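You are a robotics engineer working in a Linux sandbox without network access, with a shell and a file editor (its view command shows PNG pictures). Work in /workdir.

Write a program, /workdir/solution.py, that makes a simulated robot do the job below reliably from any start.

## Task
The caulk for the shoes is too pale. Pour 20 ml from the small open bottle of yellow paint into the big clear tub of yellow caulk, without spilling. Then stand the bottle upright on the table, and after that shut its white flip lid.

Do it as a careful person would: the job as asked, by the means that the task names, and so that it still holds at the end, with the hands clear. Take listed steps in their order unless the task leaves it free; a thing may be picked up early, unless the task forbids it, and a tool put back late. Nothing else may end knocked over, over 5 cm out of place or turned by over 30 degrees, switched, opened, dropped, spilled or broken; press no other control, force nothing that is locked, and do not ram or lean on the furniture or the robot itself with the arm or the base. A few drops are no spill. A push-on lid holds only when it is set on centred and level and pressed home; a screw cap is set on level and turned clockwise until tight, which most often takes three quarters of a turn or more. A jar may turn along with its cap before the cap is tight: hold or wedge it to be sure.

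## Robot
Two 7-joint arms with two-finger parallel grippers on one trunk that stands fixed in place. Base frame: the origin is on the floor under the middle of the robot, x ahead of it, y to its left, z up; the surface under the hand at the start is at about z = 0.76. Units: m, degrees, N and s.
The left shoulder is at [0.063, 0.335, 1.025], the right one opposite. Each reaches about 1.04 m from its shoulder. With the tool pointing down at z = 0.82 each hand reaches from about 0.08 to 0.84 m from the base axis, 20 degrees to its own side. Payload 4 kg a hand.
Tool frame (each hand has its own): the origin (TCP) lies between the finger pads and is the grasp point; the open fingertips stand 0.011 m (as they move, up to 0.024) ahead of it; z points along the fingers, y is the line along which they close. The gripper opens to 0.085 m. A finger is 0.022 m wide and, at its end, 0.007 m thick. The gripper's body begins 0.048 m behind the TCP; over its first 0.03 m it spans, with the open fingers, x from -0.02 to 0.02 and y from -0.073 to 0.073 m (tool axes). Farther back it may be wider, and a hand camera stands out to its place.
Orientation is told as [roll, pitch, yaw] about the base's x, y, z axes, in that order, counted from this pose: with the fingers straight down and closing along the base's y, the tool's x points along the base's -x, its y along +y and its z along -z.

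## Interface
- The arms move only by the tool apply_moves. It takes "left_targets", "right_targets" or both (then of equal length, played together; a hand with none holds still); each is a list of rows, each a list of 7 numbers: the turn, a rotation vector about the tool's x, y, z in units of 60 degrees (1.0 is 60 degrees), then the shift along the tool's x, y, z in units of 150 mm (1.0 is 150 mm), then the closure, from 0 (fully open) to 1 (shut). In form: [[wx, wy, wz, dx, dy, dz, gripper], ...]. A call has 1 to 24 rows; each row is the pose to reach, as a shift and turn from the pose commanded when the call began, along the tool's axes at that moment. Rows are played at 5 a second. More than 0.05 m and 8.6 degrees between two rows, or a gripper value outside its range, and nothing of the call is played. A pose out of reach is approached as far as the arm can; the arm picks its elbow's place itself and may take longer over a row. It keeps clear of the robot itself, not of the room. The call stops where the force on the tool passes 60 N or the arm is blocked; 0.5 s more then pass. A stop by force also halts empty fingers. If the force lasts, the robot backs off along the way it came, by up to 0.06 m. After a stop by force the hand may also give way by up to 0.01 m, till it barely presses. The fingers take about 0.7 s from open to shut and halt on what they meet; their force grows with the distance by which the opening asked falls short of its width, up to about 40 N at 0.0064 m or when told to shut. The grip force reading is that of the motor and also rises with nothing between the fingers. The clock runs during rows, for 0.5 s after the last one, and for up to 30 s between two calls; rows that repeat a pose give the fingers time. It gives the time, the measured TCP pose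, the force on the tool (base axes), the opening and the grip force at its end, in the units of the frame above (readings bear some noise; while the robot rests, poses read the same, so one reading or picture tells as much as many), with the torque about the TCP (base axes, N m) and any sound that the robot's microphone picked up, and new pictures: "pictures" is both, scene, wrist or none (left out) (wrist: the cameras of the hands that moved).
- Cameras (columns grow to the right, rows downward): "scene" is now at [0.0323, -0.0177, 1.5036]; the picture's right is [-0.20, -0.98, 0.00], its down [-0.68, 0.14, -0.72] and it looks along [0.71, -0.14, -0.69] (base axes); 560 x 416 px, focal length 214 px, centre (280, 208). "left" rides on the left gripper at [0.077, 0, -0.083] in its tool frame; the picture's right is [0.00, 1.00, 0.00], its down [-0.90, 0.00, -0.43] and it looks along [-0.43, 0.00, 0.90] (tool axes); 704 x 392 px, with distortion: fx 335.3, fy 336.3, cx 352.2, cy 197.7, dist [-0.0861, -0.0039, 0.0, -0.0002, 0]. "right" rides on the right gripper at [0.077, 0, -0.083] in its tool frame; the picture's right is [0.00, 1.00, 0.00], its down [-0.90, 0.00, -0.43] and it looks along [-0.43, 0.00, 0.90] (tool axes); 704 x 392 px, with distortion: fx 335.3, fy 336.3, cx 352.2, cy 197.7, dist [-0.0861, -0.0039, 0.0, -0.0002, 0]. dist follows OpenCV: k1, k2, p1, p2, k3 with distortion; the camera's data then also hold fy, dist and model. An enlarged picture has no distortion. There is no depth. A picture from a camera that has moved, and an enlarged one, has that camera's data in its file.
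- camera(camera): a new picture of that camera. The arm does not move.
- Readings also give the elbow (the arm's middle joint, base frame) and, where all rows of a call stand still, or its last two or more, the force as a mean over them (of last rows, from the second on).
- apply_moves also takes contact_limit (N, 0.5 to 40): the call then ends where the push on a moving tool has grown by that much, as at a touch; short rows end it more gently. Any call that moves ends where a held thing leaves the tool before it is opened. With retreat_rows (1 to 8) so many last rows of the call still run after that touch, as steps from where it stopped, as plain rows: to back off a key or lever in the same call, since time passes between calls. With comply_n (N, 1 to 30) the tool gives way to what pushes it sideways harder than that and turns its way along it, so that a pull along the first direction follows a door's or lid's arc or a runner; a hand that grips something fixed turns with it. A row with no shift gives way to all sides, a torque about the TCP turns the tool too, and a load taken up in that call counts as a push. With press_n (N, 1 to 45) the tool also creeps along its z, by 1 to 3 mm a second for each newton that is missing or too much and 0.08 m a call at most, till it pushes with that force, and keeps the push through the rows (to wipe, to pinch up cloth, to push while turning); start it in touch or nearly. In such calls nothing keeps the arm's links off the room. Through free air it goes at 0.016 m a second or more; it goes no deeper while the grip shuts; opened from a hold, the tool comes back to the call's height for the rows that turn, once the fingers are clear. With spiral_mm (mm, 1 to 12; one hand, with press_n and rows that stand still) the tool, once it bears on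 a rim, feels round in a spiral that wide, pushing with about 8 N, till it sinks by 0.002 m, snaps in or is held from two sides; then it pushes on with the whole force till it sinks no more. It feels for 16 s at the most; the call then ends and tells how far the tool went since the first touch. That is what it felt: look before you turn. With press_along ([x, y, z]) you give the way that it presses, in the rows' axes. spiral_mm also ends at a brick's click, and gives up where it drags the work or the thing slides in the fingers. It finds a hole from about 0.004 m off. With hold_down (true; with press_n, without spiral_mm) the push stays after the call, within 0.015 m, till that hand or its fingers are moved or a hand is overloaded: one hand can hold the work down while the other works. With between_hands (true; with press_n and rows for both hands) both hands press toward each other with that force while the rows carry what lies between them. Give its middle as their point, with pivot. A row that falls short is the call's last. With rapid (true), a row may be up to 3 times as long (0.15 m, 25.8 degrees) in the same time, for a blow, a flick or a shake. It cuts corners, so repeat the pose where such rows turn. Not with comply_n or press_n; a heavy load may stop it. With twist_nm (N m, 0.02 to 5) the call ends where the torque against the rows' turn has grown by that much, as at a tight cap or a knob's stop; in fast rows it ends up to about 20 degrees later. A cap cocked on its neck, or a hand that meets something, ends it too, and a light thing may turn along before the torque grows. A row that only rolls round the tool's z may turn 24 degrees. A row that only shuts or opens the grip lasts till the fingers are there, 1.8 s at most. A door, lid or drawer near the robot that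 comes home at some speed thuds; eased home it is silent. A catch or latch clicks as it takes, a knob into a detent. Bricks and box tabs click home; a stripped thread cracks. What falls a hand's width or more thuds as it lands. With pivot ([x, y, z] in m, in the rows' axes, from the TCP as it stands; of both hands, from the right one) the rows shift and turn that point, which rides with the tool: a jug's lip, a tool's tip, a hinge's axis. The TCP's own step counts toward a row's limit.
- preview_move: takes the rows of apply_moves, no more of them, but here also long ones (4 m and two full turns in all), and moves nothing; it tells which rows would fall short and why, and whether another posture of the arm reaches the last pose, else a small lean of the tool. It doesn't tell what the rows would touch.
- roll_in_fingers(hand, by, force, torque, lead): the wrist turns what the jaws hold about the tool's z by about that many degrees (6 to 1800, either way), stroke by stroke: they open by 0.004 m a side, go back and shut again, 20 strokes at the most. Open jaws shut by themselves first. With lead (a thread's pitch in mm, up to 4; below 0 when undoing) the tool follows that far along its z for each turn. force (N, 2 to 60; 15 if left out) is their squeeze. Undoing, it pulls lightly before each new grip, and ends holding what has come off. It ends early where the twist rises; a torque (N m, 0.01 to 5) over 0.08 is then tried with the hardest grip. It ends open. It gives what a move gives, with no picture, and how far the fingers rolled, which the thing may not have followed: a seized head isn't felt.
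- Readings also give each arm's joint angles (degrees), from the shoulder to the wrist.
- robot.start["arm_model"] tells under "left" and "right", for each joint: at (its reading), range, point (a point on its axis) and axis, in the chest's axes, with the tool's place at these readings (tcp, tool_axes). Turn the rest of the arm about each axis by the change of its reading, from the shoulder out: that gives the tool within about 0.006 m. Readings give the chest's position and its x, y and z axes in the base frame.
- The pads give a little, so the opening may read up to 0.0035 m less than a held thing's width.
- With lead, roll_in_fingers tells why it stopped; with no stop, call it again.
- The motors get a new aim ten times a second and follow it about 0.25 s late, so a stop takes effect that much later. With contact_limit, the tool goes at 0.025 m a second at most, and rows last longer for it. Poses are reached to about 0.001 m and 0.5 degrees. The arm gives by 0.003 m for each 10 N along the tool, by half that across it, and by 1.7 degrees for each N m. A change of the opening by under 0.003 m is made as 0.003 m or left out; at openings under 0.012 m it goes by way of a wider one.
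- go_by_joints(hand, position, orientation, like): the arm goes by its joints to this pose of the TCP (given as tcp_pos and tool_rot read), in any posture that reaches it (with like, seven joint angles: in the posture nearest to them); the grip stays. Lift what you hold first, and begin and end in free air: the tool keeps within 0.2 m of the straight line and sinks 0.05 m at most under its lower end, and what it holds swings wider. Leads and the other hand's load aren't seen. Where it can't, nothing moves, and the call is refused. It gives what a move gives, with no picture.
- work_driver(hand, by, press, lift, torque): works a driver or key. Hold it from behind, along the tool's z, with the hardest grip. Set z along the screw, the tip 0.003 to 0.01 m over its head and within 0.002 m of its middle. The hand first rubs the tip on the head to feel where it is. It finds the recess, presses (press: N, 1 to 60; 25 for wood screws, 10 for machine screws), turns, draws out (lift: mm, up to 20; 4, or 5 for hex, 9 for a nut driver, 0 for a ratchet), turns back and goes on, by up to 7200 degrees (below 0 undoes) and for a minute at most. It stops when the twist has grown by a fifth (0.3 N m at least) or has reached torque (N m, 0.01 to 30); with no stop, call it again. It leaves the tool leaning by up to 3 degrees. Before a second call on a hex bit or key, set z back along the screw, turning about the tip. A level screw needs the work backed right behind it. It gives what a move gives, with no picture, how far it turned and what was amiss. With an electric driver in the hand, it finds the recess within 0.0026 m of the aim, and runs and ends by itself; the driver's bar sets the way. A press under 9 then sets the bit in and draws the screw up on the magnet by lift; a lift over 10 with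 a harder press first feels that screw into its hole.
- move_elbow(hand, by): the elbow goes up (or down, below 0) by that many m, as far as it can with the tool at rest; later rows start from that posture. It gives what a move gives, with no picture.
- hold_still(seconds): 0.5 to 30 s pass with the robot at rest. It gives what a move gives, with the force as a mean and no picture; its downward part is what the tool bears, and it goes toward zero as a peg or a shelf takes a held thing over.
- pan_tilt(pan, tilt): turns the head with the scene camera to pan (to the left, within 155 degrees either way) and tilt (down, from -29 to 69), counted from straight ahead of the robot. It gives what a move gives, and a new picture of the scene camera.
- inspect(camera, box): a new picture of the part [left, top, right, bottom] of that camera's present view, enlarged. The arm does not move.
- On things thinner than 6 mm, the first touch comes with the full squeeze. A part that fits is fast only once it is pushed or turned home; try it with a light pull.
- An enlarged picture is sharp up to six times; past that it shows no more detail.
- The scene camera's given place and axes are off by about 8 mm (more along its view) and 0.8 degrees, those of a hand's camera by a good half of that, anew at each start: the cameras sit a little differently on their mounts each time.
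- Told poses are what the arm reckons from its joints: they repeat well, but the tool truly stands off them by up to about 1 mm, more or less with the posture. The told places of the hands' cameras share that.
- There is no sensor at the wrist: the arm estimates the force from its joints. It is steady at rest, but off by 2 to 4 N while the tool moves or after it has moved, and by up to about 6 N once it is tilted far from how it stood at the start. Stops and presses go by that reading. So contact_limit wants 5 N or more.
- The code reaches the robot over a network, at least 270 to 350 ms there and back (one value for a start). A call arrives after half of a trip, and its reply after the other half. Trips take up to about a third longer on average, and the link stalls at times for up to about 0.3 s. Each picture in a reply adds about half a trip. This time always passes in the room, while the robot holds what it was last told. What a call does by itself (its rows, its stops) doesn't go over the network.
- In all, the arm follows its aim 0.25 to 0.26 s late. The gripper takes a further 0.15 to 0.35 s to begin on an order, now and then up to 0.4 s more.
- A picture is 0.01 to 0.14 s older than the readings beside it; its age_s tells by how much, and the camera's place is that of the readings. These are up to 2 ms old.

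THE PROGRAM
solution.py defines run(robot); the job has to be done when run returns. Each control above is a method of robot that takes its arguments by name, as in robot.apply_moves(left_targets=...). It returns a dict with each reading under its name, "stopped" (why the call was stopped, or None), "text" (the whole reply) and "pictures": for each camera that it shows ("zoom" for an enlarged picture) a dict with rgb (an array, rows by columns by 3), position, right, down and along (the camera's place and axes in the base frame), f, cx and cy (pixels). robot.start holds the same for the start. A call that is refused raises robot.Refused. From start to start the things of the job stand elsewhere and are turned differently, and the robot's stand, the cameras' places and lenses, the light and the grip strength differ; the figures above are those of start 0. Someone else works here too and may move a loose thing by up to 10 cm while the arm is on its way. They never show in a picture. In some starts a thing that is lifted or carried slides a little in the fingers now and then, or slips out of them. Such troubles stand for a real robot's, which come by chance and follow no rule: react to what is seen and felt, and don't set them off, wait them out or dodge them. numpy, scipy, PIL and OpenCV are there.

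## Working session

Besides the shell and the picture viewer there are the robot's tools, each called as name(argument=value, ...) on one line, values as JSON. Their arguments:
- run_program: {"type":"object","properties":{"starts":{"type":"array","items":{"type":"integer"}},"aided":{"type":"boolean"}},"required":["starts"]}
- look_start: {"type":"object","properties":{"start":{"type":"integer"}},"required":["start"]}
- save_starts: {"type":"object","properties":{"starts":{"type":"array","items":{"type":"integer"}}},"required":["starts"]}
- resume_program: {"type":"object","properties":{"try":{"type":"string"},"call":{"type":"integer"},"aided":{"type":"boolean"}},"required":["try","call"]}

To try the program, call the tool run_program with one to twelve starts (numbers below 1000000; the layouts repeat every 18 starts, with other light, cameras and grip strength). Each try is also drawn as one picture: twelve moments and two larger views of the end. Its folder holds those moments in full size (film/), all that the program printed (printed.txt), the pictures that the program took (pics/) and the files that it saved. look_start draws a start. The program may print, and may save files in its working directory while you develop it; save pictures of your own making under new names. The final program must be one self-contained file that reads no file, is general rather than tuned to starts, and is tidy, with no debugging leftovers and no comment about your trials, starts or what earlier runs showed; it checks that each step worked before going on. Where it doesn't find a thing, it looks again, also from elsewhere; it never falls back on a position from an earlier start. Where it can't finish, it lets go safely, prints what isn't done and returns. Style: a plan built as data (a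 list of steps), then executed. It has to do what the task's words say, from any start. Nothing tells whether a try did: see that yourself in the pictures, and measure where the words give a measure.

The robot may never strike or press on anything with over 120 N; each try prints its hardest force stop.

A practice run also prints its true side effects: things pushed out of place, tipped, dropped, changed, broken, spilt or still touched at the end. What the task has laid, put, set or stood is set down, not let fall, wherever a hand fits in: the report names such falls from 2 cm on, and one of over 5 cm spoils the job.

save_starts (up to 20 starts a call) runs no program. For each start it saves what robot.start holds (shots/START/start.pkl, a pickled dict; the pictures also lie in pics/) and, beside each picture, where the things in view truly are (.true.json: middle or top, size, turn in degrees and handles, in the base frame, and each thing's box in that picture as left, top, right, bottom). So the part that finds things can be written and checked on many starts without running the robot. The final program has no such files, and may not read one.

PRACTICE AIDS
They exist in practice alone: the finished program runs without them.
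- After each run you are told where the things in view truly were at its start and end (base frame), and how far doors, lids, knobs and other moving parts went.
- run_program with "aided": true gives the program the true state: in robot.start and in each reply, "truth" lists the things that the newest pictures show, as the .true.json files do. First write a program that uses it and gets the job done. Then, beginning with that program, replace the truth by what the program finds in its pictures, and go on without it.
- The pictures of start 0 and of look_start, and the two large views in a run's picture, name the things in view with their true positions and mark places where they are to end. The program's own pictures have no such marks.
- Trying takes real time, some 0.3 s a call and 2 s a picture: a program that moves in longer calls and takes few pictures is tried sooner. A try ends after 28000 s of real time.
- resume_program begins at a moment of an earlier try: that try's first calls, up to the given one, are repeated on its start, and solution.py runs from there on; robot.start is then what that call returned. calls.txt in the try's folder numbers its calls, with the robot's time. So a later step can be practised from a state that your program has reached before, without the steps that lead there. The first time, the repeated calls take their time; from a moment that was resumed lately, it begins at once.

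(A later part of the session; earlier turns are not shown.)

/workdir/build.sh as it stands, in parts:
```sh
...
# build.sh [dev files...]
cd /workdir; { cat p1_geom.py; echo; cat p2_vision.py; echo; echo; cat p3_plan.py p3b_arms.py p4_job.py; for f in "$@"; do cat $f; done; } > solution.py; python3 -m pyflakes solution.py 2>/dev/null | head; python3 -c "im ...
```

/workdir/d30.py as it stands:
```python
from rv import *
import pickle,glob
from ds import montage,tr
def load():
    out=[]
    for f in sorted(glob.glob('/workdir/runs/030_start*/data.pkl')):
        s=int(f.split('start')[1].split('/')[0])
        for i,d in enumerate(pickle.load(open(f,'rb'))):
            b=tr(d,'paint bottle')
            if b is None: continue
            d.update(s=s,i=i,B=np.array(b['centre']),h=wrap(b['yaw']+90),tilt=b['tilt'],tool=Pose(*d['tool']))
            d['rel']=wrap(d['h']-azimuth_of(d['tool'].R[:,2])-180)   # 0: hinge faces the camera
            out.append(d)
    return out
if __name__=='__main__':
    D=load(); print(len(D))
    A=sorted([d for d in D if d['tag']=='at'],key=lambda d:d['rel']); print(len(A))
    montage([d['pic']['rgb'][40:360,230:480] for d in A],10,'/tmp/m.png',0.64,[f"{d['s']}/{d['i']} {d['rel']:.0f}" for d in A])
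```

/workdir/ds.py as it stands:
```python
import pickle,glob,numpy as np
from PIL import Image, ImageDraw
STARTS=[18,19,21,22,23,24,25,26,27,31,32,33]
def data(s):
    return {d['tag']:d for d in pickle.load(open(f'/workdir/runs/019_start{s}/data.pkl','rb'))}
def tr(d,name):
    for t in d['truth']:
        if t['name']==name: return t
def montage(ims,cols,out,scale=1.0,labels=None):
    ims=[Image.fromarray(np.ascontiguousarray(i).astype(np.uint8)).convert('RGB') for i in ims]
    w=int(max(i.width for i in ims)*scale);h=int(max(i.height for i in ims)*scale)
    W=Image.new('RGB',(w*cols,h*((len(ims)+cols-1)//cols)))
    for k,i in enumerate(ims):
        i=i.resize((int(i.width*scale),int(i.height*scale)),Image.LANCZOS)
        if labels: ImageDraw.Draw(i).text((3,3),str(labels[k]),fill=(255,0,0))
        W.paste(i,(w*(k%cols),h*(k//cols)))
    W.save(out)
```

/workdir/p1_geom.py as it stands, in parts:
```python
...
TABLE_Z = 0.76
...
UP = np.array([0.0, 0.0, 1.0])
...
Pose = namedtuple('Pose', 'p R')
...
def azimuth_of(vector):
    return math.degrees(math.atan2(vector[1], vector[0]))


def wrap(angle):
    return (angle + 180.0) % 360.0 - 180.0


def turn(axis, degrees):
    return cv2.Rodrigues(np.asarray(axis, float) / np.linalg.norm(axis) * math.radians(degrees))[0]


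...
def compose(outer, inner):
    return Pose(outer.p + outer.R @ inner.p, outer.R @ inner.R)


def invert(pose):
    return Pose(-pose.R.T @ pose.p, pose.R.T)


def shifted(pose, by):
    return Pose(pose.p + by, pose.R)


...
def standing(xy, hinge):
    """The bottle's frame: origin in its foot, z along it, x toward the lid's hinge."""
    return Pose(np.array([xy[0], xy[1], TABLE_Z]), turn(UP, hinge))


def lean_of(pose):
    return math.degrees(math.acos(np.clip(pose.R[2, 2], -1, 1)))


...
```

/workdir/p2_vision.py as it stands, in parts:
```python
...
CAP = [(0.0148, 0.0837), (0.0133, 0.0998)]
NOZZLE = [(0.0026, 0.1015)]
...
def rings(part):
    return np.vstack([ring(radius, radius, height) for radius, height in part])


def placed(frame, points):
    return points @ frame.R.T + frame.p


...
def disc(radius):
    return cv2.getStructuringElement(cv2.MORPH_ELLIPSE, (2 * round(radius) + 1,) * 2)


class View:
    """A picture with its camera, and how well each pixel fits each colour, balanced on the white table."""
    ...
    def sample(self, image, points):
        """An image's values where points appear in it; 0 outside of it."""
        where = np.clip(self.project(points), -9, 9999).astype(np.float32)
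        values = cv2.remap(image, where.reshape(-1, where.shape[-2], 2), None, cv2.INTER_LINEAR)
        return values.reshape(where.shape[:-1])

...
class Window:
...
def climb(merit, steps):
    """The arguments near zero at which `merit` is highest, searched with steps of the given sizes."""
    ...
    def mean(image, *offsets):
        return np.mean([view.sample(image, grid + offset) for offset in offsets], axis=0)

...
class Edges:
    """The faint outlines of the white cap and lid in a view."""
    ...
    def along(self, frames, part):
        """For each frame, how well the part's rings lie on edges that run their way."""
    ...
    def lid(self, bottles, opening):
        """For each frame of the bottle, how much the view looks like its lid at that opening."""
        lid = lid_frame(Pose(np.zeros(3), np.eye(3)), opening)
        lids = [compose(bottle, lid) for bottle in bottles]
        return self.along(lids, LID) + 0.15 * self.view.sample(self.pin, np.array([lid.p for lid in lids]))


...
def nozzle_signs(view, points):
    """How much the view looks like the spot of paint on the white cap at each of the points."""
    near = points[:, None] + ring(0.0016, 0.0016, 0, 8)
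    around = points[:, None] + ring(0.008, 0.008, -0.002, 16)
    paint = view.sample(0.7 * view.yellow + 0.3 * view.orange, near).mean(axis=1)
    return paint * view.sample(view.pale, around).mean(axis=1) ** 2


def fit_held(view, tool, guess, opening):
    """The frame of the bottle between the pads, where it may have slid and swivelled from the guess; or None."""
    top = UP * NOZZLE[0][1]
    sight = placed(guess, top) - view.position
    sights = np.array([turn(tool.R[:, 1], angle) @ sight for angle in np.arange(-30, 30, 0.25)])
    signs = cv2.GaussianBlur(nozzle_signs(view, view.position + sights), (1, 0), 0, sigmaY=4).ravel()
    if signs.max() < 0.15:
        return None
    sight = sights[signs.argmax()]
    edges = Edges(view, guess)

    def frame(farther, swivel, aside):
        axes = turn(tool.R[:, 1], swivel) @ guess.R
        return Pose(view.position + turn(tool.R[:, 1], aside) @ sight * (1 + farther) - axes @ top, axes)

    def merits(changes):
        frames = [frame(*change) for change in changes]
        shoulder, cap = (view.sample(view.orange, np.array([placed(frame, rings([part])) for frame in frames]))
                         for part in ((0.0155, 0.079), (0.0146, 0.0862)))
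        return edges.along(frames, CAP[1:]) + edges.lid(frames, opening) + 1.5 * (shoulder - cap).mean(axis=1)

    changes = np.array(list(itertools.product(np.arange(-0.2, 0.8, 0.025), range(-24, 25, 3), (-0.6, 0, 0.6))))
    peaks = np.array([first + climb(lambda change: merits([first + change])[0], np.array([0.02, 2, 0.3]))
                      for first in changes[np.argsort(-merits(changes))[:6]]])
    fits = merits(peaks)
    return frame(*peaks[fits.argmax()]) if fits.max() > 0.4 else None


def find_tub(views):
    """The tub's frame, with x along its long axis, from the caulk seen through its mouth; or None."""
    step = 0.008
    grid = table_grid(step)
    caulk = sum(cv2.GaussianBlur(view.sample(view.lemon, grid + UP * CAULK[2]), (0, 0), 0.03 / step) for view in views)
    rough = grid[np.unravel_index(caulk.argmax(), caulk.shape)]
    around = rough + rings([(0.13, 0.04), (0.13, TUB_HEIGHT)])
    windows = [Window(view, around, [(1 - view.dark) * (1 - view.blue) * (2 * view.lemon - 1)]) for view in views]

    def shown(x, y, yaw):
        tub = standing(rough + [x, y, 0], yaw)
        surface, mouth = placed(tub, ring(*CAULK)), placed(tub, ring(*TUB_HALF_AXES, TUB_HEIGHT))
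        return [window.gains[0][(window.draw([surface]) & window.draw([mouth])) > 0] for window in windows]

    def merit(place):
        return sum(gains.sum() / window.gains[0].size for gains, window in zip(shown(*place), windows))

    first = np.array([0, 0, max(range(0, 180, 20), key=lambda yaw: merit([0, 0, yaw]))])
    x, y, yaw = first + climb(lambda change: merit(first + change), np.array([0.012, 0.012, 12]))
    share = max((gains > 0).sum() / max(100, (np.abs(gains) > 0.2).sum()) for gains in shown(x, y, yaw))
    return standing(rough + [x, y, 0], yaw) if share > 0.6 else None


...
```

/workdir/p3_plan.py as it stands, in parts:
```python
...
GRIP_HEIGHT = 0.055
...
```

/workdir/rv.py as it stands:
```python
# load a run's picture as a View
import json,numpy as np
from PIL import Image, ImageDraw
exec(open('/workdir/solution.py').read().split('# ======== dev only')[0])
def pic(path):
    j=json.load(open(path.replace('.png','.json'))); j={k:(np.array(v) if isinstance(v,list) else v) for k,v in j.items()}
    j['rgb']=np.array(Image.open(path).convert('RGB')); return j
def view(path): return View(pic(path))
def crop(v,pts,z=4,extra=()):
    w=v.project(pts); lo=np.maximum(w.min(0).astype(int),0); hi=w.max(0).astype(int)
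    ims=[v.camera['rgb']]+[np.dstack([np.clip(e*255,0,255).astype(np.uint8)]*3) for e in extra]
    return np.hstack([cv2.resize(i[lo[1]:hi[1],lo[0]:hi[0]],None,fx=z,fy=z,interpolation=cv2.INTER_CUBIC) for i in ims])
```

View /tmp/m.png

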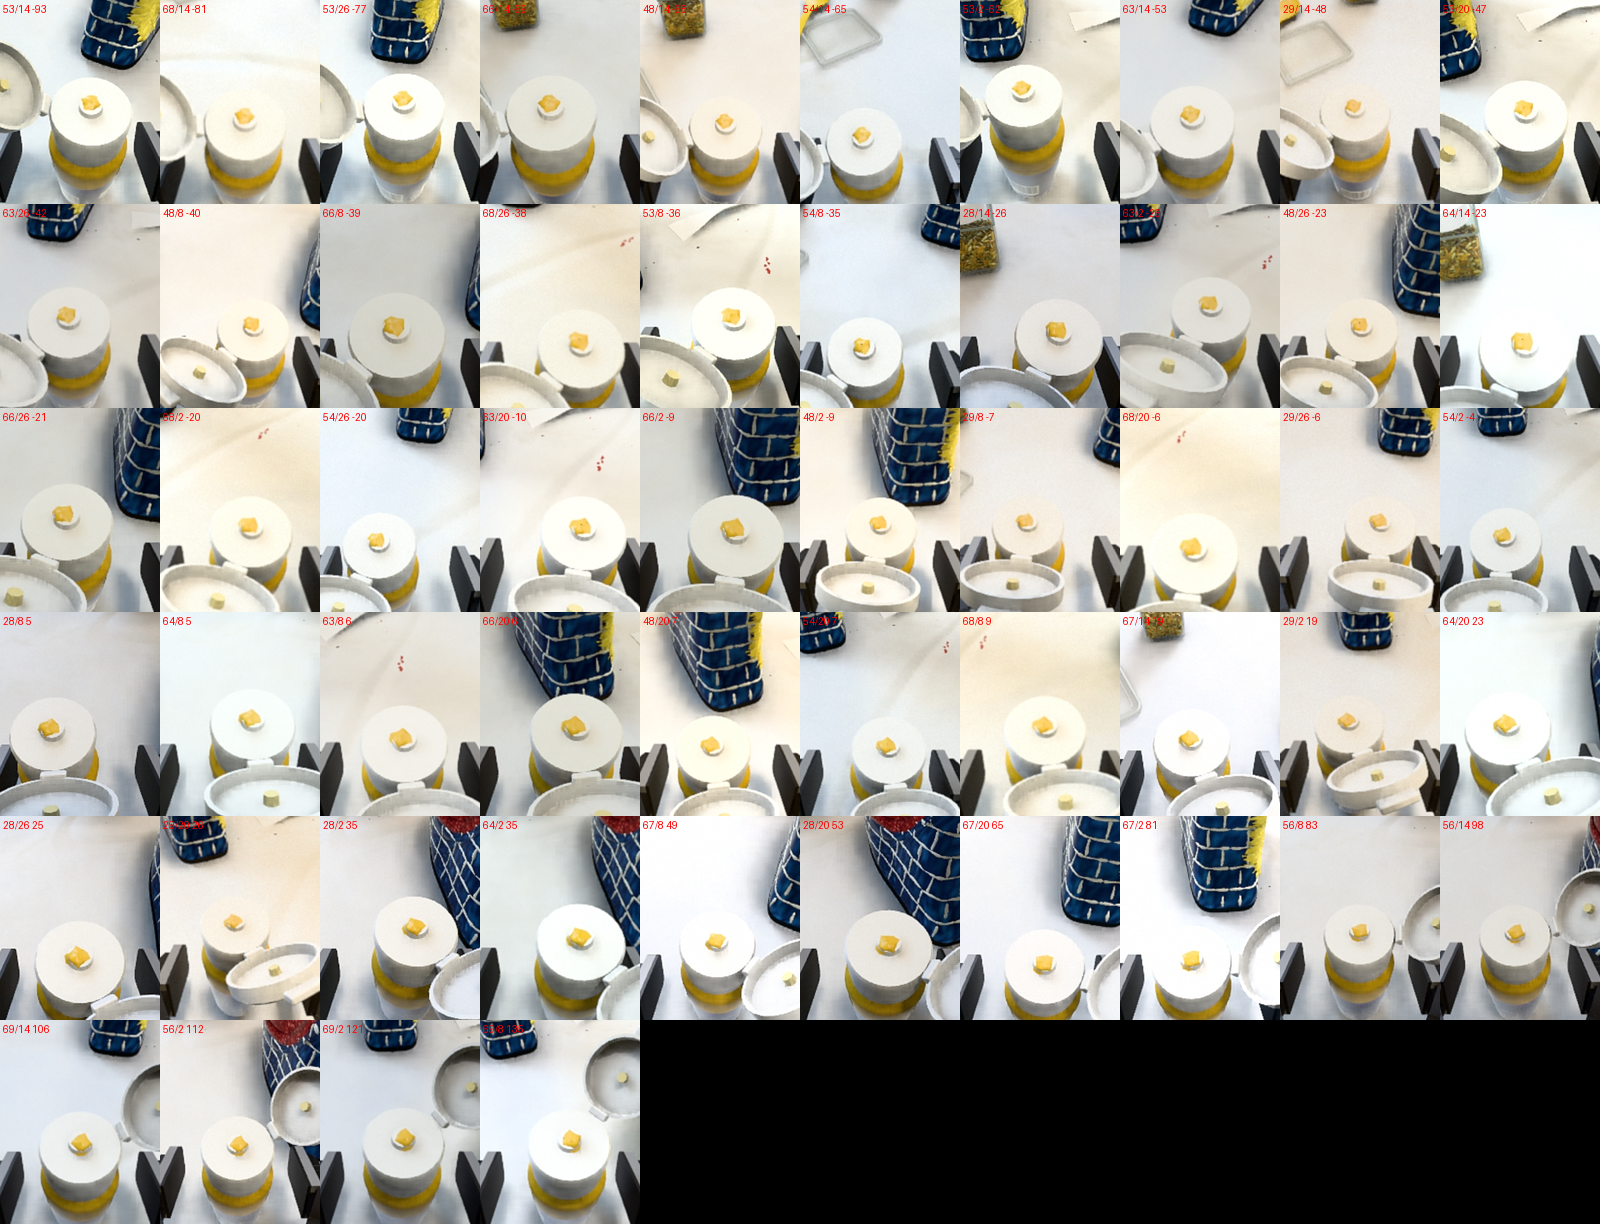

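```bash
cd /workdir && python3 - <<'EOF'
s=open('p2_vision.py').read()
a=s.index('def fit_held('); b=s.index('def find_tub(')
new='''def fit_close(view, guess, opening, axis):
    """The bottle's frame from its top seen close up, where it may have slid and turned about the axis; or None."""
    top = UP * NOZZLE[0][1]
    expected = placed(guess, top) - view.position
    across = np.linalg.norm(expected) * np.array([view.camera['right'], view.camera['down']])
    offsets = np.dstack(np.meshgrid(np.arange(-0.3, 0.3, 0.006), np.arange(-0.5, 0.5, 0.006)))
    sights = expected + offsets @ across
    sights *= np.linalg.norm(expected) / np.linalg.norm(sights, axis=2, keepdims=True)
    signs = nozzle_signs(view, view.position + sights.reshape(-1, 3)).reshape(offsets.shape[:2])
    signs = cv2.GaussianBlur(signs, (0, 0), 3) * (1 - (offsets ** 2).sum(axis=2) * 1.5)
    if signs.max() < 0.12:
        return None
    sight = sights[np.unravel_index(signs.argmax(), signs.shape)]
    edges = Edges(view, guess)

    def frame(farther, angle, *aside):
        axes = turn(axis, angle) @ guess.R
        return Pose(view.position + (sight + aside @ across) * (1 + farther) - axes @ top, axes)

    def merits(changes):
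        frames = [frame(*change) for change in changes]
        shoulder, cap = (view.sample(view.orange, np.array([placed(frame, rings([part])) for frame in frames]))
                         for part in ((0.0155, 0.079), (0.0146, 0.0862)))
        return edges.along(frames, CAP[1:]) + edges.lid(frames, opening) + 1.5 * (shoulder - cap).mean(axis=1)

    changes = np.array(list(itertools.product(np.arange(-0.2, 0.8, 0.025), range(-30, 31, 3), [0], (-0.01, 0, 0.01))))
    peaks = np.array([first + climb(lambda change: merits([first + change])[0], np.array([0.02, 2, 0.005, 0.005]))
                      for first in changes[np.argsort(-merits(changes))[:5]]])
    fits = merits(peaks)
    global DBG; DBG = (signs.max(), fits.max())
    return frame(*peaks[fits.argmax()]) if fits.max() > 0.4 else None


'''
open('/tmp/fc.py','w').write(new)
EOF
cat > t19.py <<'EOF'
from d30 import *
import time,sys
exec(open('/tmp/fc.py').read())
D=load(); rng=np.random.default_rng(0)
def onto(view,b):
    sight=b.p+0.1*UP-view.position
    return shifted(b,sight*(TABLE_Z-b.p[2])/sight[2])
last=None
for d in D:
    if d['tag'] not in('at','shut','down') : continue
    v=View(d['pic']); g=standing(d['B'][:2]+rng.uniform(-0.01,0.01,2),d['h']+rng.uniform(-15,15)); t0=time.time(); DBG=(0,0)
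    f=fit_close(v,g,128,UP)
    if d['tag']=='at': print(f"\n{d['s']}/{d['i']} rel {d['rel']:.0f}",end=' ')
    if f is None: print('| NONE %.2f %.2f'%DBG,end=' '); continue
    b=onto(v,f); e=(b.p[:2]-d['B'][:2])*1000; az=azimuth_of(d['tool'].R[:,2]); e=(turn(UP,-az)@np.append(e,0))
    print(f"| {e[0]:.0f},{e[1]:.0f},{(f.p[2]-TABLE_Z)*1000:.0f} h{wrap(azimuth_of(b.R[:,0])-d['h']):.0f} {DBG[0]:.2f} {DBG[1]:.2f}",end=' ')
print(time.time()-t0)
EOF
python3 t19.py
```

```text
28/2 rel 35 | 2,-1,4 h-0 0.72 1.72 | 2,-0,4 h-0 0.66 1.63 | 1,-0,3 h-1 0.70 1.61 
28/8 rel 5 | 2,1,2 h1 0.74 1.23 | 1,-1,2 h0 0.74 1.29 | 2,-0,3 h-1 0.69 1.29 
28/14 rel -26 | 2,-0,3 h1 0.74 1.25 | 1,0,2 h1 0.73 1.30 | 1,0,3 h0 0.77 1.25 
28/20 rel 53 | 1,-1,3 h-1 0.71 1.70 | 2,-0,4 h-2 0.75 1.72 | 1,-0,4 h-2 0.75 1.77 
28/26 rel 25 | 1,-0,3 h-1 0.76 1.32 | 1,0,2 h-1 0.77 1.30 | 1,-0,2 h-0 0.80 1.32 
29/2 rel 19 | 3,-2,-16 h1 0.47 0.94 | 4,-2,-12 h-2 0.38 1.03 | NONE 0.41 -0.05 
29/8 rel -7 | 5,-1,-11 h1 0.45 0.98 | 5,-1,-11 h3 0.45 0.98 | NONE 0.47 0.17 
29/14 rel -48 | 4,-0,-12 h0 0.42 1.41 | 5,-0,-11 h3 0.37 1.41 | NONE 0.47 0.13 
29/20 rel 26 | NONE 0.46 0.12 | 3,-2,-13 h0 0.45 1.14 | 3,-2,-13 h0 0.46 1.12 
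29/26 rel -6 | 4,-1,-11 h0 0.45 0.96 | 4,-0,-11 h0 0.42 1.00 | 4,-1,-12 h2 0.45 0.84 
48/2 rel -9 | 1,-1,-7 h3 0.52 1.13 | 0,-1,-7 h2 0.38 1.03 | 0,-1,-7 h4 0.44 1.11 
48/8 rel -40 | 1,-1,-7 h1 0.54 1.26 | 1,-1,-8 h2 0.52 1.25 | NONE 0.55 0.12 
48/14 rel -68 | 0,-1,-8 h0 0.45 1.53 | 2,-1,-8 h5 0.45 1.52 | 1,-1,-8 h1 0.51 1.58 
48/20 rel 7 | 1,-2,-10 h1 0.50 0.98 | 2,-1,-9 h1 0.61 1.14 | 1,-2,-10 h1 0.53 0.93 
48/26 rel -23 | 1,-1,-7 h2 0.57 1.20 | 1,-1,-7 h3 0.54 1.18 | 1,-1,-7 h2 0.48 1.08 
53/2 rel -62 | 9,1,4 h3 0.55 1.84 | 8,1,4 h2 0.61 1.84 | 9,1,4 h2 0.56 1.82 
53/8 rel -36 | 7,1,4 h1 0.57 1.46 | 8,1,4 h2 0.66 1.50 | 8,1,4 h2 0.66 1.46 
53/14 rel -93 | 9,0,2 h1 0.66 2.00 | 9,1,3 h3 0.69 1.98 | 8,0,1 h1 0.60 2.01 
53/20 rel -47 | 7,1,4 h1 0.57 1.66 | 7,1,4 h1 0.65 1.72 | 8,1,4 h1 0.57 1.68 
53/26 rel -77 | 8,-0,4 h2 0.59 1.85 | 8,0,3 h2 0.51 1.91 | 8,0,4 h2 0.57 1.92 
54/2 rel -4 | -3,1,-9 h0 0.59 0.99 | -2,1,-9 h2 0.61 1.11 | -3,1,-9 h1 0.56 1.01 
54/8 rel -35 | -3,1,-10 h0 0.62 1.58 | -2,1,-10 h2 0.62 1.48 | -3,1,-9 h1 0.62 1.41 
54/14 rel -65 | -3,1,-11 h2 0.58 1.68 | -3,1,-12 h1 0.54 1.75 | -3,2,-9 h0 0.57 1.66 
54/20 rel 7 | -3,1,-9 h-0 0.62 1.07 | -3,1,-10 h0 0.62 1.20 | -3,1,-11 h-0 0.63 1.15 
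54/26 rel -20 | -3,1,-10 h-0 0.57 1.29 | -3,1,-10 h0 0.58 1.24 | -3,2,-8 h1 0.55 1.20 
56/2 rel 112 | 6,1,-10 h-2 0.62 1.91 | 6,1,-10 h-2 0.65 1.95 | 6,2,-10 h-2 0.62 1.90 
56/8 rel 83 | 5,1,-9 h0 0.56 1.80 | 5,1,-10 h-2 0.62 1.82 | 5,1,-12 h5 0.53 1.75 
56/14 rel 98 | 6,1,-11 h0 0.59 1.77 | 6,1,-9 h-3 0.59 1.79 | 6,1,-10 h-2 0.63 1.76 
63/2 rel -26 | 3,-1,3 h1 0.62 1.22 | 4,-1,2 h2 0.62 1.27 | 3,-1,3 h1 0.63 1.21 
63/8 rel 6 | 2,-2,2 h1 0.71 1.20 | 2,-2,3 h0 0.74 1.20 | 2,-2,1 h0 0.73 1.15 
63/14 rel -53 | 2,-1,2 h2 0.62 1.65 | 2,-2,2 h2 0.63 1.65 | 2,-2,3 h2 0.67 1.59 
63/20 rel -10 | 2,-3,2 h0 0.69 1.20 | 2,-1,1 h2 0.71 1.22 | 2,-2,1 h1 0.72 1.16 
63/26 rel -42 | 3,-1,3 h3 0.68 1.61 | 3,-2,3 h1 0.63 1.48 | 2,-1,3 h1 0.65 1.52 
64/2 rel 35 | 2,-2,4 h-0 0.74 1.79 | 2,-2,5 h-0 0.75 1.57 | 3,-2,4 h-1 0.75 1.59 
64/8 rel 5 | 2,-2,6 h1 0.65 1.07 | 2,-1,6 h0 0.67 0.99 | 1,-1,6 h2 0.68 1.06 
64/14 rel -23 | -1,0,4 h2 0.67 0.85 | 1,0,4 h2 0.67 1.11 | 1,-0,5 h2 0.70 0.88 
64/20 rel 23 | 2,-1,5 h1 0.70 0.94 | 2,-2,5 h1 0.70 1.17 | 2,-2,3 h-0 0.72 1.29 
66/2 rel -9 | -1,-1,8 h0 0.80 1.31 | -1,0,7 h1 0.81 1.29 | -1,1,7 h0 0.82 1.25 
66/8 rel -39 | 1,2,8 h1 0.82 1.51 | 0,1,8 h1 0.77 1.43 | -0,1,8 h3 0.77 1.38 
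66/14 rel -69 | 1,1,7 h-5 0.71 1.73 | 2,1,8 h3 0.70 1.91 | 2,1,9 h1 0.71 1.65 
66/20 rel 6 | -1,-0,7 h1 0.80 1.31 | -0,-0,7 h1 0.80 1.32 | -0,0,7 h1 0.81 1.34 
66/26 rel -21 | 1,2,9 h1 0.74 1.39 | 1,1,8 h1 0.75 1.36 | 1,1,9 h0 0.78 1.32 
67/2 rel 81 | -3,-0,-8 h-1 0.58 1.38 | -3,-0,-8 h-1 0.52 1.42 | -2,-0,-7 h-1 0.56 1.39 
67/8 rel 49 | -2,-1,-4 h-1 0.55 1.28 | -3,-1,-5 h-2 0.64 1.53 | -3,1,-4 h-1 0.56 1.21 
67/14 rel 19 | -3,-1,-5 h-1 0.59 1.03 | -5,1,-15 h-0 0.51 0.82 | -5,0,-16 h-0 0.47 0.76 
67/20 rel 65 | -2,0,-7 h-1 0.69 1.57 | -3,-0,-9 h-0 0.55 1.37 | -2,-0,-8 h-1 0.65 1.61 
68/2 rel -20 | -2,-2,1 h2 0.60 1.06 | -2,-2,1 h1 0.65 1.16 | -2,-1,2 h2 0.67 1.12 
68/8 rel 9 | -2,-2,2 h0 0.61 1.05 | -2,-2,2 h-0 0.60 1.09 | -2,-3,2 h-0 0.66 1.12 
68/14 rel -81 | -3,-2,1 h0 0.57 1.51 | -4,-3,-2 h-1 0.57 1.57 | -4,-3,-3 h0 0.55 1.61 
68/20 rel -6 | -3,-2,0 h1 0.58 0.97 | -3,-2,-1 h2 0.70 1.12 | -2,-2,0 h0 0.73 1.01 
68/26 rel -38 | -2,-2,1 h2 0.68 1.09 | -2,-2,0 h1 0.69 1.20 | -2,-2,1 h1 0.68 1.17 
69/2 rel 121 | 2,-1,-1 h2 0.69 1.93 | 2,-1,-0 h0 0.71 1.94 | 2,-1,-1 h-1 0.74 1.94 
69/8 rel 135 | 2,-1,0 h2 0.69 1.87 | 2,-1,0 h2 0.72 1.88 | 2,-1,-0 h-0 0.69 1.94 
69/14 rel 106 | 2,-1,-0 h0 0.75 1.85 | 2,-0,-1 h1 0.73 1.83 | 2,-1,-1 h3 0.73 1.84 0.5047004222869873
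```

```bash
cd /workdir && cat > /tmp/fc.py <<'EOF'
def fit_close(view, guess, opening, axis):
    """The bottle's frame from its top seen close up, where it may have slid and turned about the axis; or None."""
    top = UP * NOZZLE[0][1]
    expected = placed(guess, top) - view.position
    across = np.array([view.camera['right'], view.camera['down']])
    edges = Edges(view, guess)

    def nozzle(aside, farther=0.0):
        sight = expected / np.linalg.norm(expected) + aside @ across
        return view.position + sight * (1 + farther) * np.linalg.norm(expected) / np.linalg.norm(sight, axis=-1, keepdims=True)

    def frame(change):
        axes = turn(axis, change[3]) @ guess.R
        return Pose(nozzle(change[:2], change[2]) - axes @ top, axes)

    def merits(changes):
        frames = [frame(change) for change in changes]
        shoulder, cap = (view.sample(view.orange, np.array([placed(frame, rings([part])) for frame in frames]))
                         for part in ((0.0155, 0.079), (0.0146, 0.0862)))
        return edges.along(frames, CAP[1:]) + edges.lid(frames, opening) + 1.5 * (shoulder - cap).mean(axis=1)

    asides = np.dstack(np.meshgrid(np.arange(-0.3, 0.3, 0.006), np.arange(-0.55, 0.55, 0.006)))
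    signs = cv2.GaussianBlur(nozzle_signs(view, nozzle(asides).reshape(-1, 3)).reshape(asides.shape[:2]), (0, 0), 3)
    spots = (signs == cv2.dilate(signs, disc(15))) & (signs > max(0.12, 0.5 * signs.max()))
    changes = np.array([(*aside + [0, down], farther, angle) for aside in asides[spots][:3] for down in (-0.01, 0, 0.01)
                        for farther in np.arange(-0.2, 0.8, 0.025) for angle in range(-30, 31, 3)])
    if not len(changes):
        return None
    peaks = [first + climb(lambda change: merits([first + change])[0], np.array([0.005, 0.005, 0.02, 2]))
             for first in changes[np.argsort(-merits(changes))[:5]]]
    fits = merits(peaks)
    global DBG; DBG = (spots.sum(), fits.max())
    return frame(peaks[fits.argmax()]) if fits.max() > 0.4 else None
EOF
python3 t19.py | awk '{print}' | cut -c1-140 | egrep "NONE|^29|^48|^67|^64"
cat > t20.py <<'EOF'
from d30 import *
import time,sys
exec(open('/tmp/fc.py').read())
D=load(); K={(d['s'],d['i']):d for d in D}
o=[]
for d in D:
    if d['tag']!='shut' or (d['s'],d['i']+1) not in K: continue
    l=K[d['s'],d['i']+1]; v=View(d['pic']); seen=fit_close(v,standing(d['B'],d['h']),128,UP); t=d['tool']
    first=compose(invert(t),fit_close(v,seen,128,t.R[:,1])); firstB=compose(invert(t),seen)
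    t=l['tool']; v=View(l['pic']); now=fit_close(v,compose(t,first),128,t.R[:,1]); old=fit_held(v,t,compose(t,first),128)
    def ch(first,now):
        if now is None: return 'NONE'
        c=compose(invert(first),compose(invert(t),now)); return '%.0f %.0f'%(lean_of(c),1000*np.linalg.norm(placed(c,UP*GRIP_HEIGHT)-UP*GRIP_HEIGHT))
    o.append(f"{d['s']}/{d['i']} t{l['tilt']} {ch(first,now)} ; {ch(firstB,now)} ; {ch(first,old)}")
print(' | '.join(o))
EOF
python3 t20.py
```

```text
29/2 rel 19 | 3,-2,-15 h0 2.00 0.92 | 4,-2,-12 h-2 1.00 1.03 | 4,-1,-14 h1 2.00 0.97 
29/8 rel -7 | 5,-1,-11 h1 2.00 0.99 | 5,-1,-11 h3 1.00 0.98 | 6,-0,-10 h3 2.00 0.99 
29/14 rel -48 | 4,-0,-12 h0 4.00 1.41 | 5,-0,-11 h3 3.00 1.41 | 4,1,-12 h2 2.00 1.41 
29/20 rel 26 | 3,-2,-13 h1 2.00 1.07 | 3,-2,-13 h0 1.00 1.14 | 3,-2,-13 h0 2.00 1.12 
29/26 rel -6 | 4,0,-11 h1 2.00 0.86 | 4,-0,-11 h0 2.00 1.00 | 4,-1,-12 h4 3.00 0.84 
48/2 rel -9 | 1,-1,-7 h2 1.00 1.15 | 0,-1,-7 h2 2.00 1.03 | 0,-1,-7 h4 2.00 1.11 
48/8 rel -40 | 1,-1,-7 h1 2.00 1.26 | 1,-1,-8 h2 1.00 1.26 | 1,-1,-7 h3 2.00 1.27 
48/14 rel -68 | 0,-1,-8 h0 4.00 1.53 | 0,-1,-14 h-1 1.00 1.59 | 0,-1,-9 h1 4.00 1.58 
48/20 rel 7 | 1,-2,-10 h1 3.00 0.98 | 2,-1,-9 h1 1.00 1.14 | 1,-2,-10 h1 3.00 0.93 
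48/26 rel -23 | 1,-1,-7 h2 2.00 1.20 | 1,-1,-7 h3 1.00 1.18 | 1,-1,-7 h1 2.00 1.08 
64/2 rel 35 | 2,-2,4 h-0 1.00 1.79 | 2,-2,5 h-1 1.00 1.59 | 2,-3,5 h0 1.00 1.62 
64/8 rel 5 | 2,-2,6 h1 2.00 1.07 | 2,-1,6 h0 1.00 0.97 | 1,-1,6 h2 2.00 1.06 
64/14 rel -23 | -0,0,3 h1 1.00 0.89 | 1,0,4 h2 1.00 1.11 | 0,-0,4 h1 2.00 0.94 
64/20 rel 23 | 2,-1,5 h1 2.00 0.94 | 2,-2,5 h1 1.00 1.18 | 2,-2,5 h-1 2.00 1.26 
67/2 rel 81 | -3,-0,-8 h-1 3.00 1.38 | -3,-0,-8 h-1 1.00 1.42 | -2,-0,-7 h-1 3.00 1.39 
67/8 rel 49 | -3,-2,-5 h-2 2.00 1.48 | -3,-1,-5 h-2 1.00 1.53 | -3,1,-4 h-1 2.00 1.24 
67/14 rel 19 | -3,-1,-5 h-1 3.00 1.03 | -5,1,-15 h0 3.00 0.82 | -5,0,-16 h-0 3.00 0.76 
67/20 rel 65 | -2,0,-7 h-2 3.00 1.57 | -3,-0,-8 h-1 1.00 1.37 | -2,-0,-8 h-1 3.00 1.61 
28/3 t0 2 2 ; 1 2 ; 1 1 | 28/9 t0 0 1 ; 1 1 ; 0 2 | 28/15 t0 0 0 ; 0 0 ; 3 2 | 28/21 t0 0 1 ; 1 1 ; 1 1 | 28/27 t0 0 0 ; 3 2 ; 2 2 | 29/3 t5 6 12 ; 7 13 ; 4 10 | 29/9 t1 1 13 ; 2 13 ; 1 14 | 29/15 t0 0 0 ; 1 1 ; 1 1 | 29/21 t0 0 1 ; 1 1 ; 0 1 | 29/27 t1 2 16 ; 1 17 ; 1 19 | 48/3 t0 0 1 ; 2 3 ; 1 1 | 48/9 t0 0 1 ; 1 1 ; 0 0 | 48/15 t0 0 0 ; 3 3 ; 0 0 | 48/21 t0 0 1 ; 3 2 ; 1 1 | 48/27 t0 1 1 ; 1 1 ; 1 1 | 53/3 t0 1 1 ; 2 2 ; 1 1 | 53/9 t0 0 0 ; 1 1 ; 1 0 | 53/15 t0 0 1 ; 2 2 ; 0 1 | 53/21 t0 2 1 ; 4 3 ; 0 2 | 53/27 t0 0 1 ; 3 3 ; 0 1 | 54/3 t0 0 1 ; 3 3 ; 0 0 | 54/9 t0 0 0 ; 1 1 ; 0 1 | 54/15 t0 0 0 ; 4 3 ; 0 0 | 54/21 t0 0 1 ; 2 2 ; 1 1 | 54/27 t0 0 1 ; 3 2 ; 1 1 | 56/3 t0 0 1 ; 7 4 ; 2 1 | 56/9 t0 0 1 ; 0 1 ; 0 1 | 56/15 t0 0 0 ; 1 1 ; 1 0 | 63/3 t0 0 1 ; 2 1 ; 0 1 | 63/9 t0 0 0 ; 3 3 ; 3 3 | 63/15 t0 1 2 ; 1 2 ; 0 2 | 63/21 t1 0 1 ; 1 1 ; 0 1 | 63/27 t0 0 0 ; 3 3 ; 0 0 | 64/3 t0 0 1 ; 1 1 ; 0 1 | 64/9 t0 0 0 ; 2 4 ; 0 0 | 64/15 t0 1 1 ; 2 2 ; 1 1 | 64/21 t0 2 3 ; 4 5 ; 0 0 | 66/3 t0 0 1 ; 1 1 ; 1 1 | 66/9 t0 0 1 ; 0 0 ; 0 1 | 66/15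 t0 1 2 ; 2 3 ; 1 2 | 66/21 t0 0 0 ; 1 1 ; 1 1 | 66/27 t0 0 1 ; 0 1 ; 1 1 | 67/3 t0 1 1 ; 3 3 ; 1 1 | 67/9 t0 1 3 ; 3 4 ; 0 0 | 67/15 t0 0 2 ; 3 8 ; 0 1 | 67/21 t0 0 1 ; 4 5 ; 0 1 | 68/3 t0 0 0 ; 0 1 ; 1 1 | 68/9 t0 2 2 ; 3 4 ; 2 2 | 68/15 t0 1 1 ; 3 4 ; 1 1 | 68/21 t0 1 0 ; 3 2 ; 0 0 | 68/27 t0 1 2 ; 2 2 ; 0 0 | 69/3 t0 2 1 ; 4 2 ; 2 2 | 69/9 t0 0 1 ; 4 4 ; 0 1 | 69/15 t0 0 0 ; 3 2 ; 0 1
```

```bash
cd /workdir && for f in runs/02[1-9]_start*/log.txt; do if grep -q "grip t" $f; then echo == $f; grep -E "grip t|recovered" $f | sed 's/array//g' | cut -c1-130 | head -12; fi; done | head -150
```

```text
== runs/024_start36/log.txt
   grip t 80.4 z 0.8276 (([0.592, 0.093, 0.82 ]), 4) ([0.587, 0.094, 0.824], 0) 0.0316
   grip t 452.4 z 0.9901 (([ 0.471, -0.151,  0.988]), 2) ([0.473, -0.15, 0.986], 4) 0.03
== runs/025_start39/log.txt
   grip t 80.8 z 0.8268 (([0.699, 0.142, 0.8  ]), 4) ([0.694, 0.14, 0.811], 0) 0.0319
   recovered t 97.0 ([0.691, 0.136, 0.811], 0)
== runs/025_start40/log.txt
   grip t 79.9 z 0.8272 (([0.763, 0.022, 0.814]), 4) ([0.766, 0.021, 0.812], 2) 0.0323
   recovered t 163.2 ([0.534, 0.142, 0.811], 0)
   grip t 463.0 z 0.9896 (([ 0.412, -0.142,  0.986]), 4) ([0.412, -0.14, 0.986], 0) 0.0299
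   grip t 471.3 z 0.8648 (([0.548, 0.146, 0.861]), 4) ([0.547, 0.147, 0.861], 1) 0.0299
== runs/025_start41/log.txt
   grip t 300.3 z 0.99 (([ 0.572, -0.18 ,  0.983]), 4) ([0.572, -0.181, 0.983], 3) 0.0304
== runs/025_start42/log.txt
   grip t 223.4 z 0.9153 (([0.666, 0.071, 0.908]), 5) ([0.664, 0.075, 0.908], 2) 0.0299
   grip t 230.4 z 0.99 (([ 0.492, -0.098,  0.981]), 2) ([0.492, -0.096, 0.982], 2) 0.0299
   grip t 240.9 z 0.9896 (([ 0.492, -0.089,  0.982]), 1) ([0.493, -0.092, 0.98], 5) 0.0299
   grip t 246.9 z 0.8644 (([0.657, 0.094, 0.854]), 0) ([0.661, 0.085, 0.852], 10) 0.0295
   recovered t 264.1 ([0.664, 0.076, 0.811], 0)
== runs/025_start44/log.txt
   grip t 132.6 z 0.8274 (([0.623, 0.135, 0.823]), 5) ([0.622, 0.138, 0.823], 0) 0.0304
   grip t 355.3 z 0.9904 (([0.412, 0.064, 0.987]), 4) ([0.412, 0.061, 0.986], 3) 0.0304
== runs/025_start46/log.txt
   grip t 67.6 z 0.8271 (([ 0.724, -0.017,  0.822]), 4) ([0.722, -0.013, 0.823], 0) 0.0325
== runs/025_start49/log.txt
   grip t 100.0 z 0.8277 (([0.753, 0.015, 0.826]), 5) ([0.754, 0.013, 0.823], 0) 0.0324
   grip t 350.1 z 0.99 (([ 0.493, -0.098,  0.987]), 0) ([0.492, -0.1, 0.986], 4) 0.0304
== runs/025_start50/log.txt
   grip t 299.3 z 0.9899 (([ 0.491, -0.06 ,  0.987]), 0) ([0.491, -0.07, 0.986], 3) 0.0303
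   grip t 309.9 z 0.9903 (([ 0.492, -0.06 ,  0.987]), 0) ([0.492, -0.07, 0.987], 3) 0.0303
== runs/028_start47/log.txt
   grip t 68.0 z 0.827 (([0.717, 0.03 , 0.822]), 5) ([0.718, 0.028, 0.823], 0) 0.0319
== runs/028_start48/log.txt
   recovered t 96.3 ([0.764, -0.064, 0.811], 0)
   recovered t 169.8 ([0.763, -0.064, 0.811], 0)
   recovered t 243.9 ([0.762, -0.065, 0.811], 0)
   recovered t 319.1 ([0.761, -0.065, 0.811], 0)
   recovered t 566.8 ([0.578, 0.1, 0.811], 0)
   grip t 792.4 z 0.8556 (([0.576, 0.081, 0.851]), 4) ([0.574, 0.085, 0.85], 0) 0.03
   grip t 800.5 z 0.8952 (([0.576, 0.081, 0.891]), 4) ([0.574, 0.085, 0.89], 0) 0.03
   grip t 802.9 z 0.9157 (([0.575, 0.081, 0.911]), 4) ([0.574, 0.086, 0.91], 0) 0.03
   grip t 806.4 z 0.9895 (([0.576, 0.08 , 0.985]), 4) ([0.574, 0.084, 0.984], 0) 0.03
   grip t 812.6 z 0.9897 (([ 0.572, -0.178,  0.984]), 3) ([0.572, -0.174, 0.984], 3) 0.03
   grip t 823.7 z 0.9897 (([ 0.572, -0.181,  0.984]), 0) ([0.572, -0.176, 0.984], 5) 0.03
   grip t 832.6 z 0.8646 (([0.574, 0.084, 0.858]), 6) ([0.573, 0.087, 0.858], 2) 0.03
== runs/028_start51/log.txt
   grip t 109.5 z 0.8266 (([0.541, 0.138, 0.823]), 9) ([0.539, 0.143, 0.82], 3) 0.03
   grip t 313.4 z 0.8551 (([0.527, 0.136, 0.85 ]), 4) ([0.527, 0.137, 0.849], 4) 0.03
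   grip t 317.1 z 0.8749 (([0.527, 0.137, 0.87 ]), 4) ([0.527, 0.137, 0.868], 4) 0.03
   grip t 319.8 z 0.8946 (([0.528, 0.136, 0.89 ]), 5) ([0.527, 0.138, 0.888], 4) 0.03
   grip t 322.4 z 0.9146 (([0.529, 0.134, 0.909]), 7) ([0.528, 0.137, 0.908], 4) 0.03
   grip t 327.0 z 0.9893 (([0.528, 0.135, 0.984]), 5) ([0.527, 0.137, 0.983], 3) 0.03
   grip t 333.2 z 0.9905 (([ 0.653, -0.181,  0.985]), 1) ([0.652, -0.179, 0.984], 2) 0.03
   grip t 346.7 z 0.99 (([ 0.648, -0.168,  0.987]), 5) ([0.649, -0.175, 0.983], 3) 0.03
   grip t 354.9 z 0.865 (([0.524, 0.144, 0.859]), 6) ([0.525, 0.142, 0.857], 9) 0.03
   recovered t 407.0 ([0.526, 0.139, 0.811], 0)
   recovered t 467.7 ([0.526, 0.139, 0.811], 0)
   recovered t 528.1 ([0.526, 0.139, 0.811], 0)
== runs/028_start52/log.txt
   grip t 74.9 z 0.8271 (([0.537, 0.14 , 0.82 ]), 5) ([0.545, 0.14, 0.823], 1) 0.0319
   grip t 318.3 z 0.8269 (([0.541, 0.138, 0.83 ]), 6) ([0.543, 0.136, 0.822], 0) 0.0323
   grip t 501.1 z 0.8349 (([0.551, 0.139, 0.819]), 6) ([0.553, 0.134, 0.819], 5) 0.0304
   grip t 504.2 z 0.8555 (([0.551, 0.139, 0.838]), 6) ([0.553, 0.134, 0.839], 5) 0.0304
   grip t 506.6 z 0.8747 (([0.551, 0.14 , 0.858]), 6) ([0.553, 0.134, 0.858], 5) 0.0304
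   grip t 509.1 z 0.8953 (([0.552, 0.139, 0.881]), 6) ([0.554, 0.134, 0.879], 5) 0.0304
   grip t 511.6 z 0.9155 (([0.552, 0.14 , 0.901]), 6) ([0.553, 0.134, 0.899], 5) 0.0304
   grip t 514.3 z 0.9904 (([0.551, 0.139, 0.977]), 8) ([0.553, 0.134, 0.974], 5) 0.0304
   grip t 517.8 z 0.9901 (([0.412, 0.103, 0.977]), 1) ([0.411, 0.098, 0.974], 2) 0.0304
   grip t 528.6 z 0.9902 (([0.412, 0.1  , 0.977]), 0) ([0.412, 0.095, 0.975], 3) 0.0304
   grip t 533.9 z 0.8651 (([0.55 , 0.143, 0.851]), 6) ([0.552, 0.137, 0.849], 6) 0.0304
== runs/028_start53/log.txt
   recovered t 84.1 ([0.677, -0.058, 0.811], 0)
   grip t 482.0 z 0.9904 (([ 0.611, -0.179,  0.987]), 4) ([0.61, -0.174, 0.986], 3) 0.03
== runs/028_start57/log.txt
   grip t 68.1 z 0.8265 (([0.739, 0.019, 0.821]), 5) ([0.74, 0.015, 0.823], 0) 0.0304
   grip t 75.2 z 0.8268 (([0.619, 0.116, 0.82 ]), 4) ([0.621, 0.113, 0.823], 0) 0.0304
   grip t 335.2 z 0.865 (([0.529, 0.167, 0.858]), 2) ([0.531, 0.165, 0.858], 3) 0.03
   grip t 530.0 z 0.9892 (([ 0.41 , -0.1  ,  0.987]), 3) ([0.41, -0.098, 0.986], 1) 0.03
== runs/028_start59/log.txt
   grip t 309.7 z 0.9903 (([ 0.572, -0.184,  0.985]), 8) ([0.572, -0.181, 0.985], 3) 0.03
   grip t 320.8 z 0.9899 (([ 0.572, -0.178,  0.986]), 3) ([0.572, -0.177, 0.985], 5) 0.03
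   grip t 329.2 z 0.8645 (([0.541, 0.17 , 0.861]), 6) ([0.541, 0.171, 0.858], 4) 0.03
   grip t 518.3 z 0.9905 (([0.541, 0.165, 0.986]), 5) ([0.541, 0.165, 0.985], 2) 0.03
   grip t 524.5 z 0.9877 (([ 0.572, -0.177,  0.985]), 2) ([0.572, -0.178, 0.982], 1) 0.03
   grip t 535.5 z 0.9886 None ([0.573, -0.172, 0.982], 5) 0.03
   recovered t 591.4 ([0.541, 0.166, 0.811], 0)
== runs/028_start61/log.txt
   grip t 303.8 z 0.8649 (([0.547, 0.13 , 0.86 ]), 4) ([0.547, 0.129, 0.861], 0) 0.0304
== runs/028_start62/log.txt
   grip t 308.7 z 0.8345 (([0.52 , 0.134, 0.833]), 6) ([0.524, 0.127, 0.831], 0) 0.0304
   grip t 536.5 z 0.9151 (([0.485, 0.134, 0.912]), 5) ([0.488, 0.127, 0.911], 0) 0.0304
   grip t 539.7 z 0.9903 (([0.484, 0.133, 0.987]), 5) ([0.488, 0.126, 0.986], 0) 0.0304
   grip t 544.5 z 0.9896 (([ 0.412, -0.144,  0.986]), 2) ([0.415, -0.149, 0.986], 4) 0.0304
   grip t 556.2 z 0.9901 (([ 0.413, -0.144,  0.985]), 2) ([0.415, -0.147, 0.987], 3) 0.0304
== runs/028_start67/log.txt
   grip t 88.0 z 0.8276 (([0.66 , 0.099, 0.808]), 5) ([0.66, 0.098, 0.823], 0) 0.032
   grip t 247.4 z 0.875 (([0.662, 0.088, 0.879]), 7) ([0.662, 0.088, 0.871], 0) 0.0304
   grip t 251.6 z 0.895 (([0.662, 0.089, 0.896]), 4) ([0.662, 0.088, 0.891], 0) 0.0304
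   grip t 260.2 z 0.9903 (([0.662, 0.088, 0.994]), 6) ([0.662, 0.087, 0.987], 0) 0.0304
   grip t 266.4 z 0.9907 (([ 0.493, -0.097,  0.994]), 1) ([0.492, -0.098, 0.987], 6) 0.0304
   grip t 278.9 z 0.9903 (([ 0.493, -0.097,  0.993]), 4) ([0.492, -0.099, 0.986], 6) 0.0304
   recovered t 480.5 ([0.665, 0.078, 0.811], 0)
== runs/029_start20/log.txt
   grip t 65.3 z 0.8271 (([ 0.812, -0.092,  0.806]), 0) ([0.81, -0.086, 0.813], 11) 0.0308
   recovered t 82.5 ([0.814, -0.095, 0.811], 0)
   grip t 336.0 z 0.8355 (([0.536, 0.104, 0.811]), 1) ([0.542, 0.087, 0.813], 12) 0.0304
   recovered t 353.1 ([0.546, 0.078, 0.811], 0)
== runs/029_start28/log.txt
   grip t 69.0 z 0.8267 (([ 0.767, -0.043,  0.832]), 21) ([0.768, -0.042, 0.823], 0) 0.032
   recovered t 84.9 ([0.759, -0.019, 0.811], 0)
   grip t 330.8 z 0.9907 (([ 0.319, -0.086,  0.986]), 2) ([0.318, -0.081, 0.986], 3) 0.03
== runs/029_start30/log.txt
   grip t 347.8 z 0.9901 (([ 0.426, -0.061,  0.987]), 1) ([0.427, -0.06, 0.986], 3) 0.03
== runs/029_start34/log.txt
   grip t 120.6 z 0.8268 (([0.548, 0.101, 0.822]), 4) ([0.54, 0.101, 0.823], 0) 0.0307
   grip t 297.4 z 0.9903 (([ 0.485, -0.064,  0.99 ]), 4) ([0.484, -0.059, 0.989], 4) 0.03
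   grip t 303.1 z 0.8647 (([0.533, 0.094, 0.861]), 6) ([0.531, 0.099, 0.861], 3) 0.03
== runs/029_start35/log.txt
   grip t 370.0 z 0.9902 (([ 0.467, -0.07 ,  0.985]), 0) ([0.468, -0.066, 0.986], 3) 0.0299
== runs/029_start55/log.txt
   grip t 232.3 z 0.8351 (([0.547, 0.093, 0.807]), 26) ([0.547, 0.094, 0.813], 14) 0.0304
   recovered t 250.1 ([0.542, 0.101, 0.811], 0)
== runs/029_start60/log.txt
   grip t 85.8 z 0.827 (([0.581, 0.099, 0.824]), 5) ([0.581, 0.101, 0.823], 0) 0.0316
   grip t 90.2 z 0.8273 (([0.539, 0.104, 0.824]), 4) ([0.539, 0.106, 0.823], 0) 0.0316
```

```bash
cd /workdir && cat runs/029_start55/pics/050_left.json 2>/dev/null | tr -d '\n ' | cut -c1-500; echo; ls runs/029_start55/pics | tr '\n' ' '; grep -n " 23[0-3]\.\| 22[0-9]\." runs/029_start55/calls.txt | cut -c1-150; head -3 runs/029_start55/calls.txt | cut -c1-200
```

```text
000_left.json 000_left.png 000_right.json 000_right.png 000_scene.json 000_scene.png 003_right.json 003_right.png 004_right.json 004_right.png 005_right.json 005_right.png 006_right.json 006_right.png 009_left.json 009_left.png 010_left.json 010_left.png 011_left.json 011_left.png 012_left.json 012_left.png 015_left.json 015_left.png 016_left.json 016_left.png 017_left.json 017_left.png 018_left.json 018_left.png 019_scene.json 019_scene.png 024_left.json 024_left.png 025_left.json 025_left.png 026_left.json 026_left.png 027_left.json 027_left.png 030_left.json 030_left.png 037_left.json 037_left.png 039_left.json 039_left.png 040_left.json 040_left.png 041_left.json 041_left.png 042_left.json 042_left.png 045_left.json 045_left.png 046_left.json 046_left.png 047_left.json 047_left.png 048_left.json 048_left.png 052_left.json 052_left.png 053_left.json 053_left.png 054_left.json 054_left.png 056_left.json 056_left.png 057_left.json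 057_left.png 060_left.json 060_left.png 061_left.json 061_left.png 063_left.json 063_left.png 064_left.json 064_left.png 067_left.json 067_left.png 068_left.json 068_left.png 070_left.json 070_left.png 073_left.json 073_left.png 082_left.json 082_left.png 088_left.json 088_left.png 089_left.json 089_left.png 091_left.json 091_left.png 093_left.json 093_left.png 134_left.json 134_left.png 173_left.json 173_left.png 175_right.json 175_right.png 177_right.json 177_right.png 178_right.json 178_right.png 179_right.json 179_right.png 180_left.json 180_left.png 183_left.json 183_left.png 185_left.json 185_left.png 198_right.json 198_right.png 199_right.json 199_right.png 201_left.json 201_left.png 203_left.json 203_left.png 204_left.json 204_left.png 205_scene.json 205_scene.png 209_left.json 209_left.png 210_left.json 210_left.png 211_left.json 211_left.png 213_left.json 213_left.png 215_right.json 215_right.png 216_right.json 216_right.png 218_right.json 218_right.png 219_right.json 219_right.png 224_left.json 224_left.png 226_left.json 226_left.png 227_left.json 227_left.png 229_left.json 229_left.png 233_left.json 233_left.png 235_left.json 235_left.png 237_left.json 237_left.png 239_left.json 239_left.png 240_left.json 240_left.png 242_left.json 242_left.png 245_left.json 245_left.png 247_left.json 247_left.png 248_left.json 248_left.png 249_left.json 249_left.png 250_left.json 250_left.png 252_left.json 252_left.png 253_left.json 253_left.png 254_right.json 254_right.png 255_right.json 255_right.png 256_right.json 256_right.png 257_right.json 257_right.png 262_left.json 262_left.png 263_left.json 263_left.png 267_left.json 267_left.png 273_left.json 273_left.png 309_left.json 309_left.png 345_left.json 345_left.png 350_left.json 350_left.png 355_left.json 355_left.png 356_left.json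 356_left.png 357_left.json 357_left.png 359_left.json 359_left.png 361_left.json 361_left.png 364_left.json 364_left.png 373_left.json 373_left.png 375_left.json 375_left.png 382_left.json 382_left.png 145:145 220.4 s hold_still
146:146 220.8 s camera
147:147 224.0 s go_by_joints
148:148 224.4 s camera
149:149 224.9 s camera
150:150 225.4 s camera
151:151 225.9 s camera
152:152 226.4 s camera
153:153 227.9 s apply_moves
154:154 229.4 s apply_moves
155:155 229.8 s camera
156:156 232.3 s apply_moves
157:157 232.7 s camera
1 11.7 s go_by_joints
2 12.1 s camera
3 12.6 s camera
```

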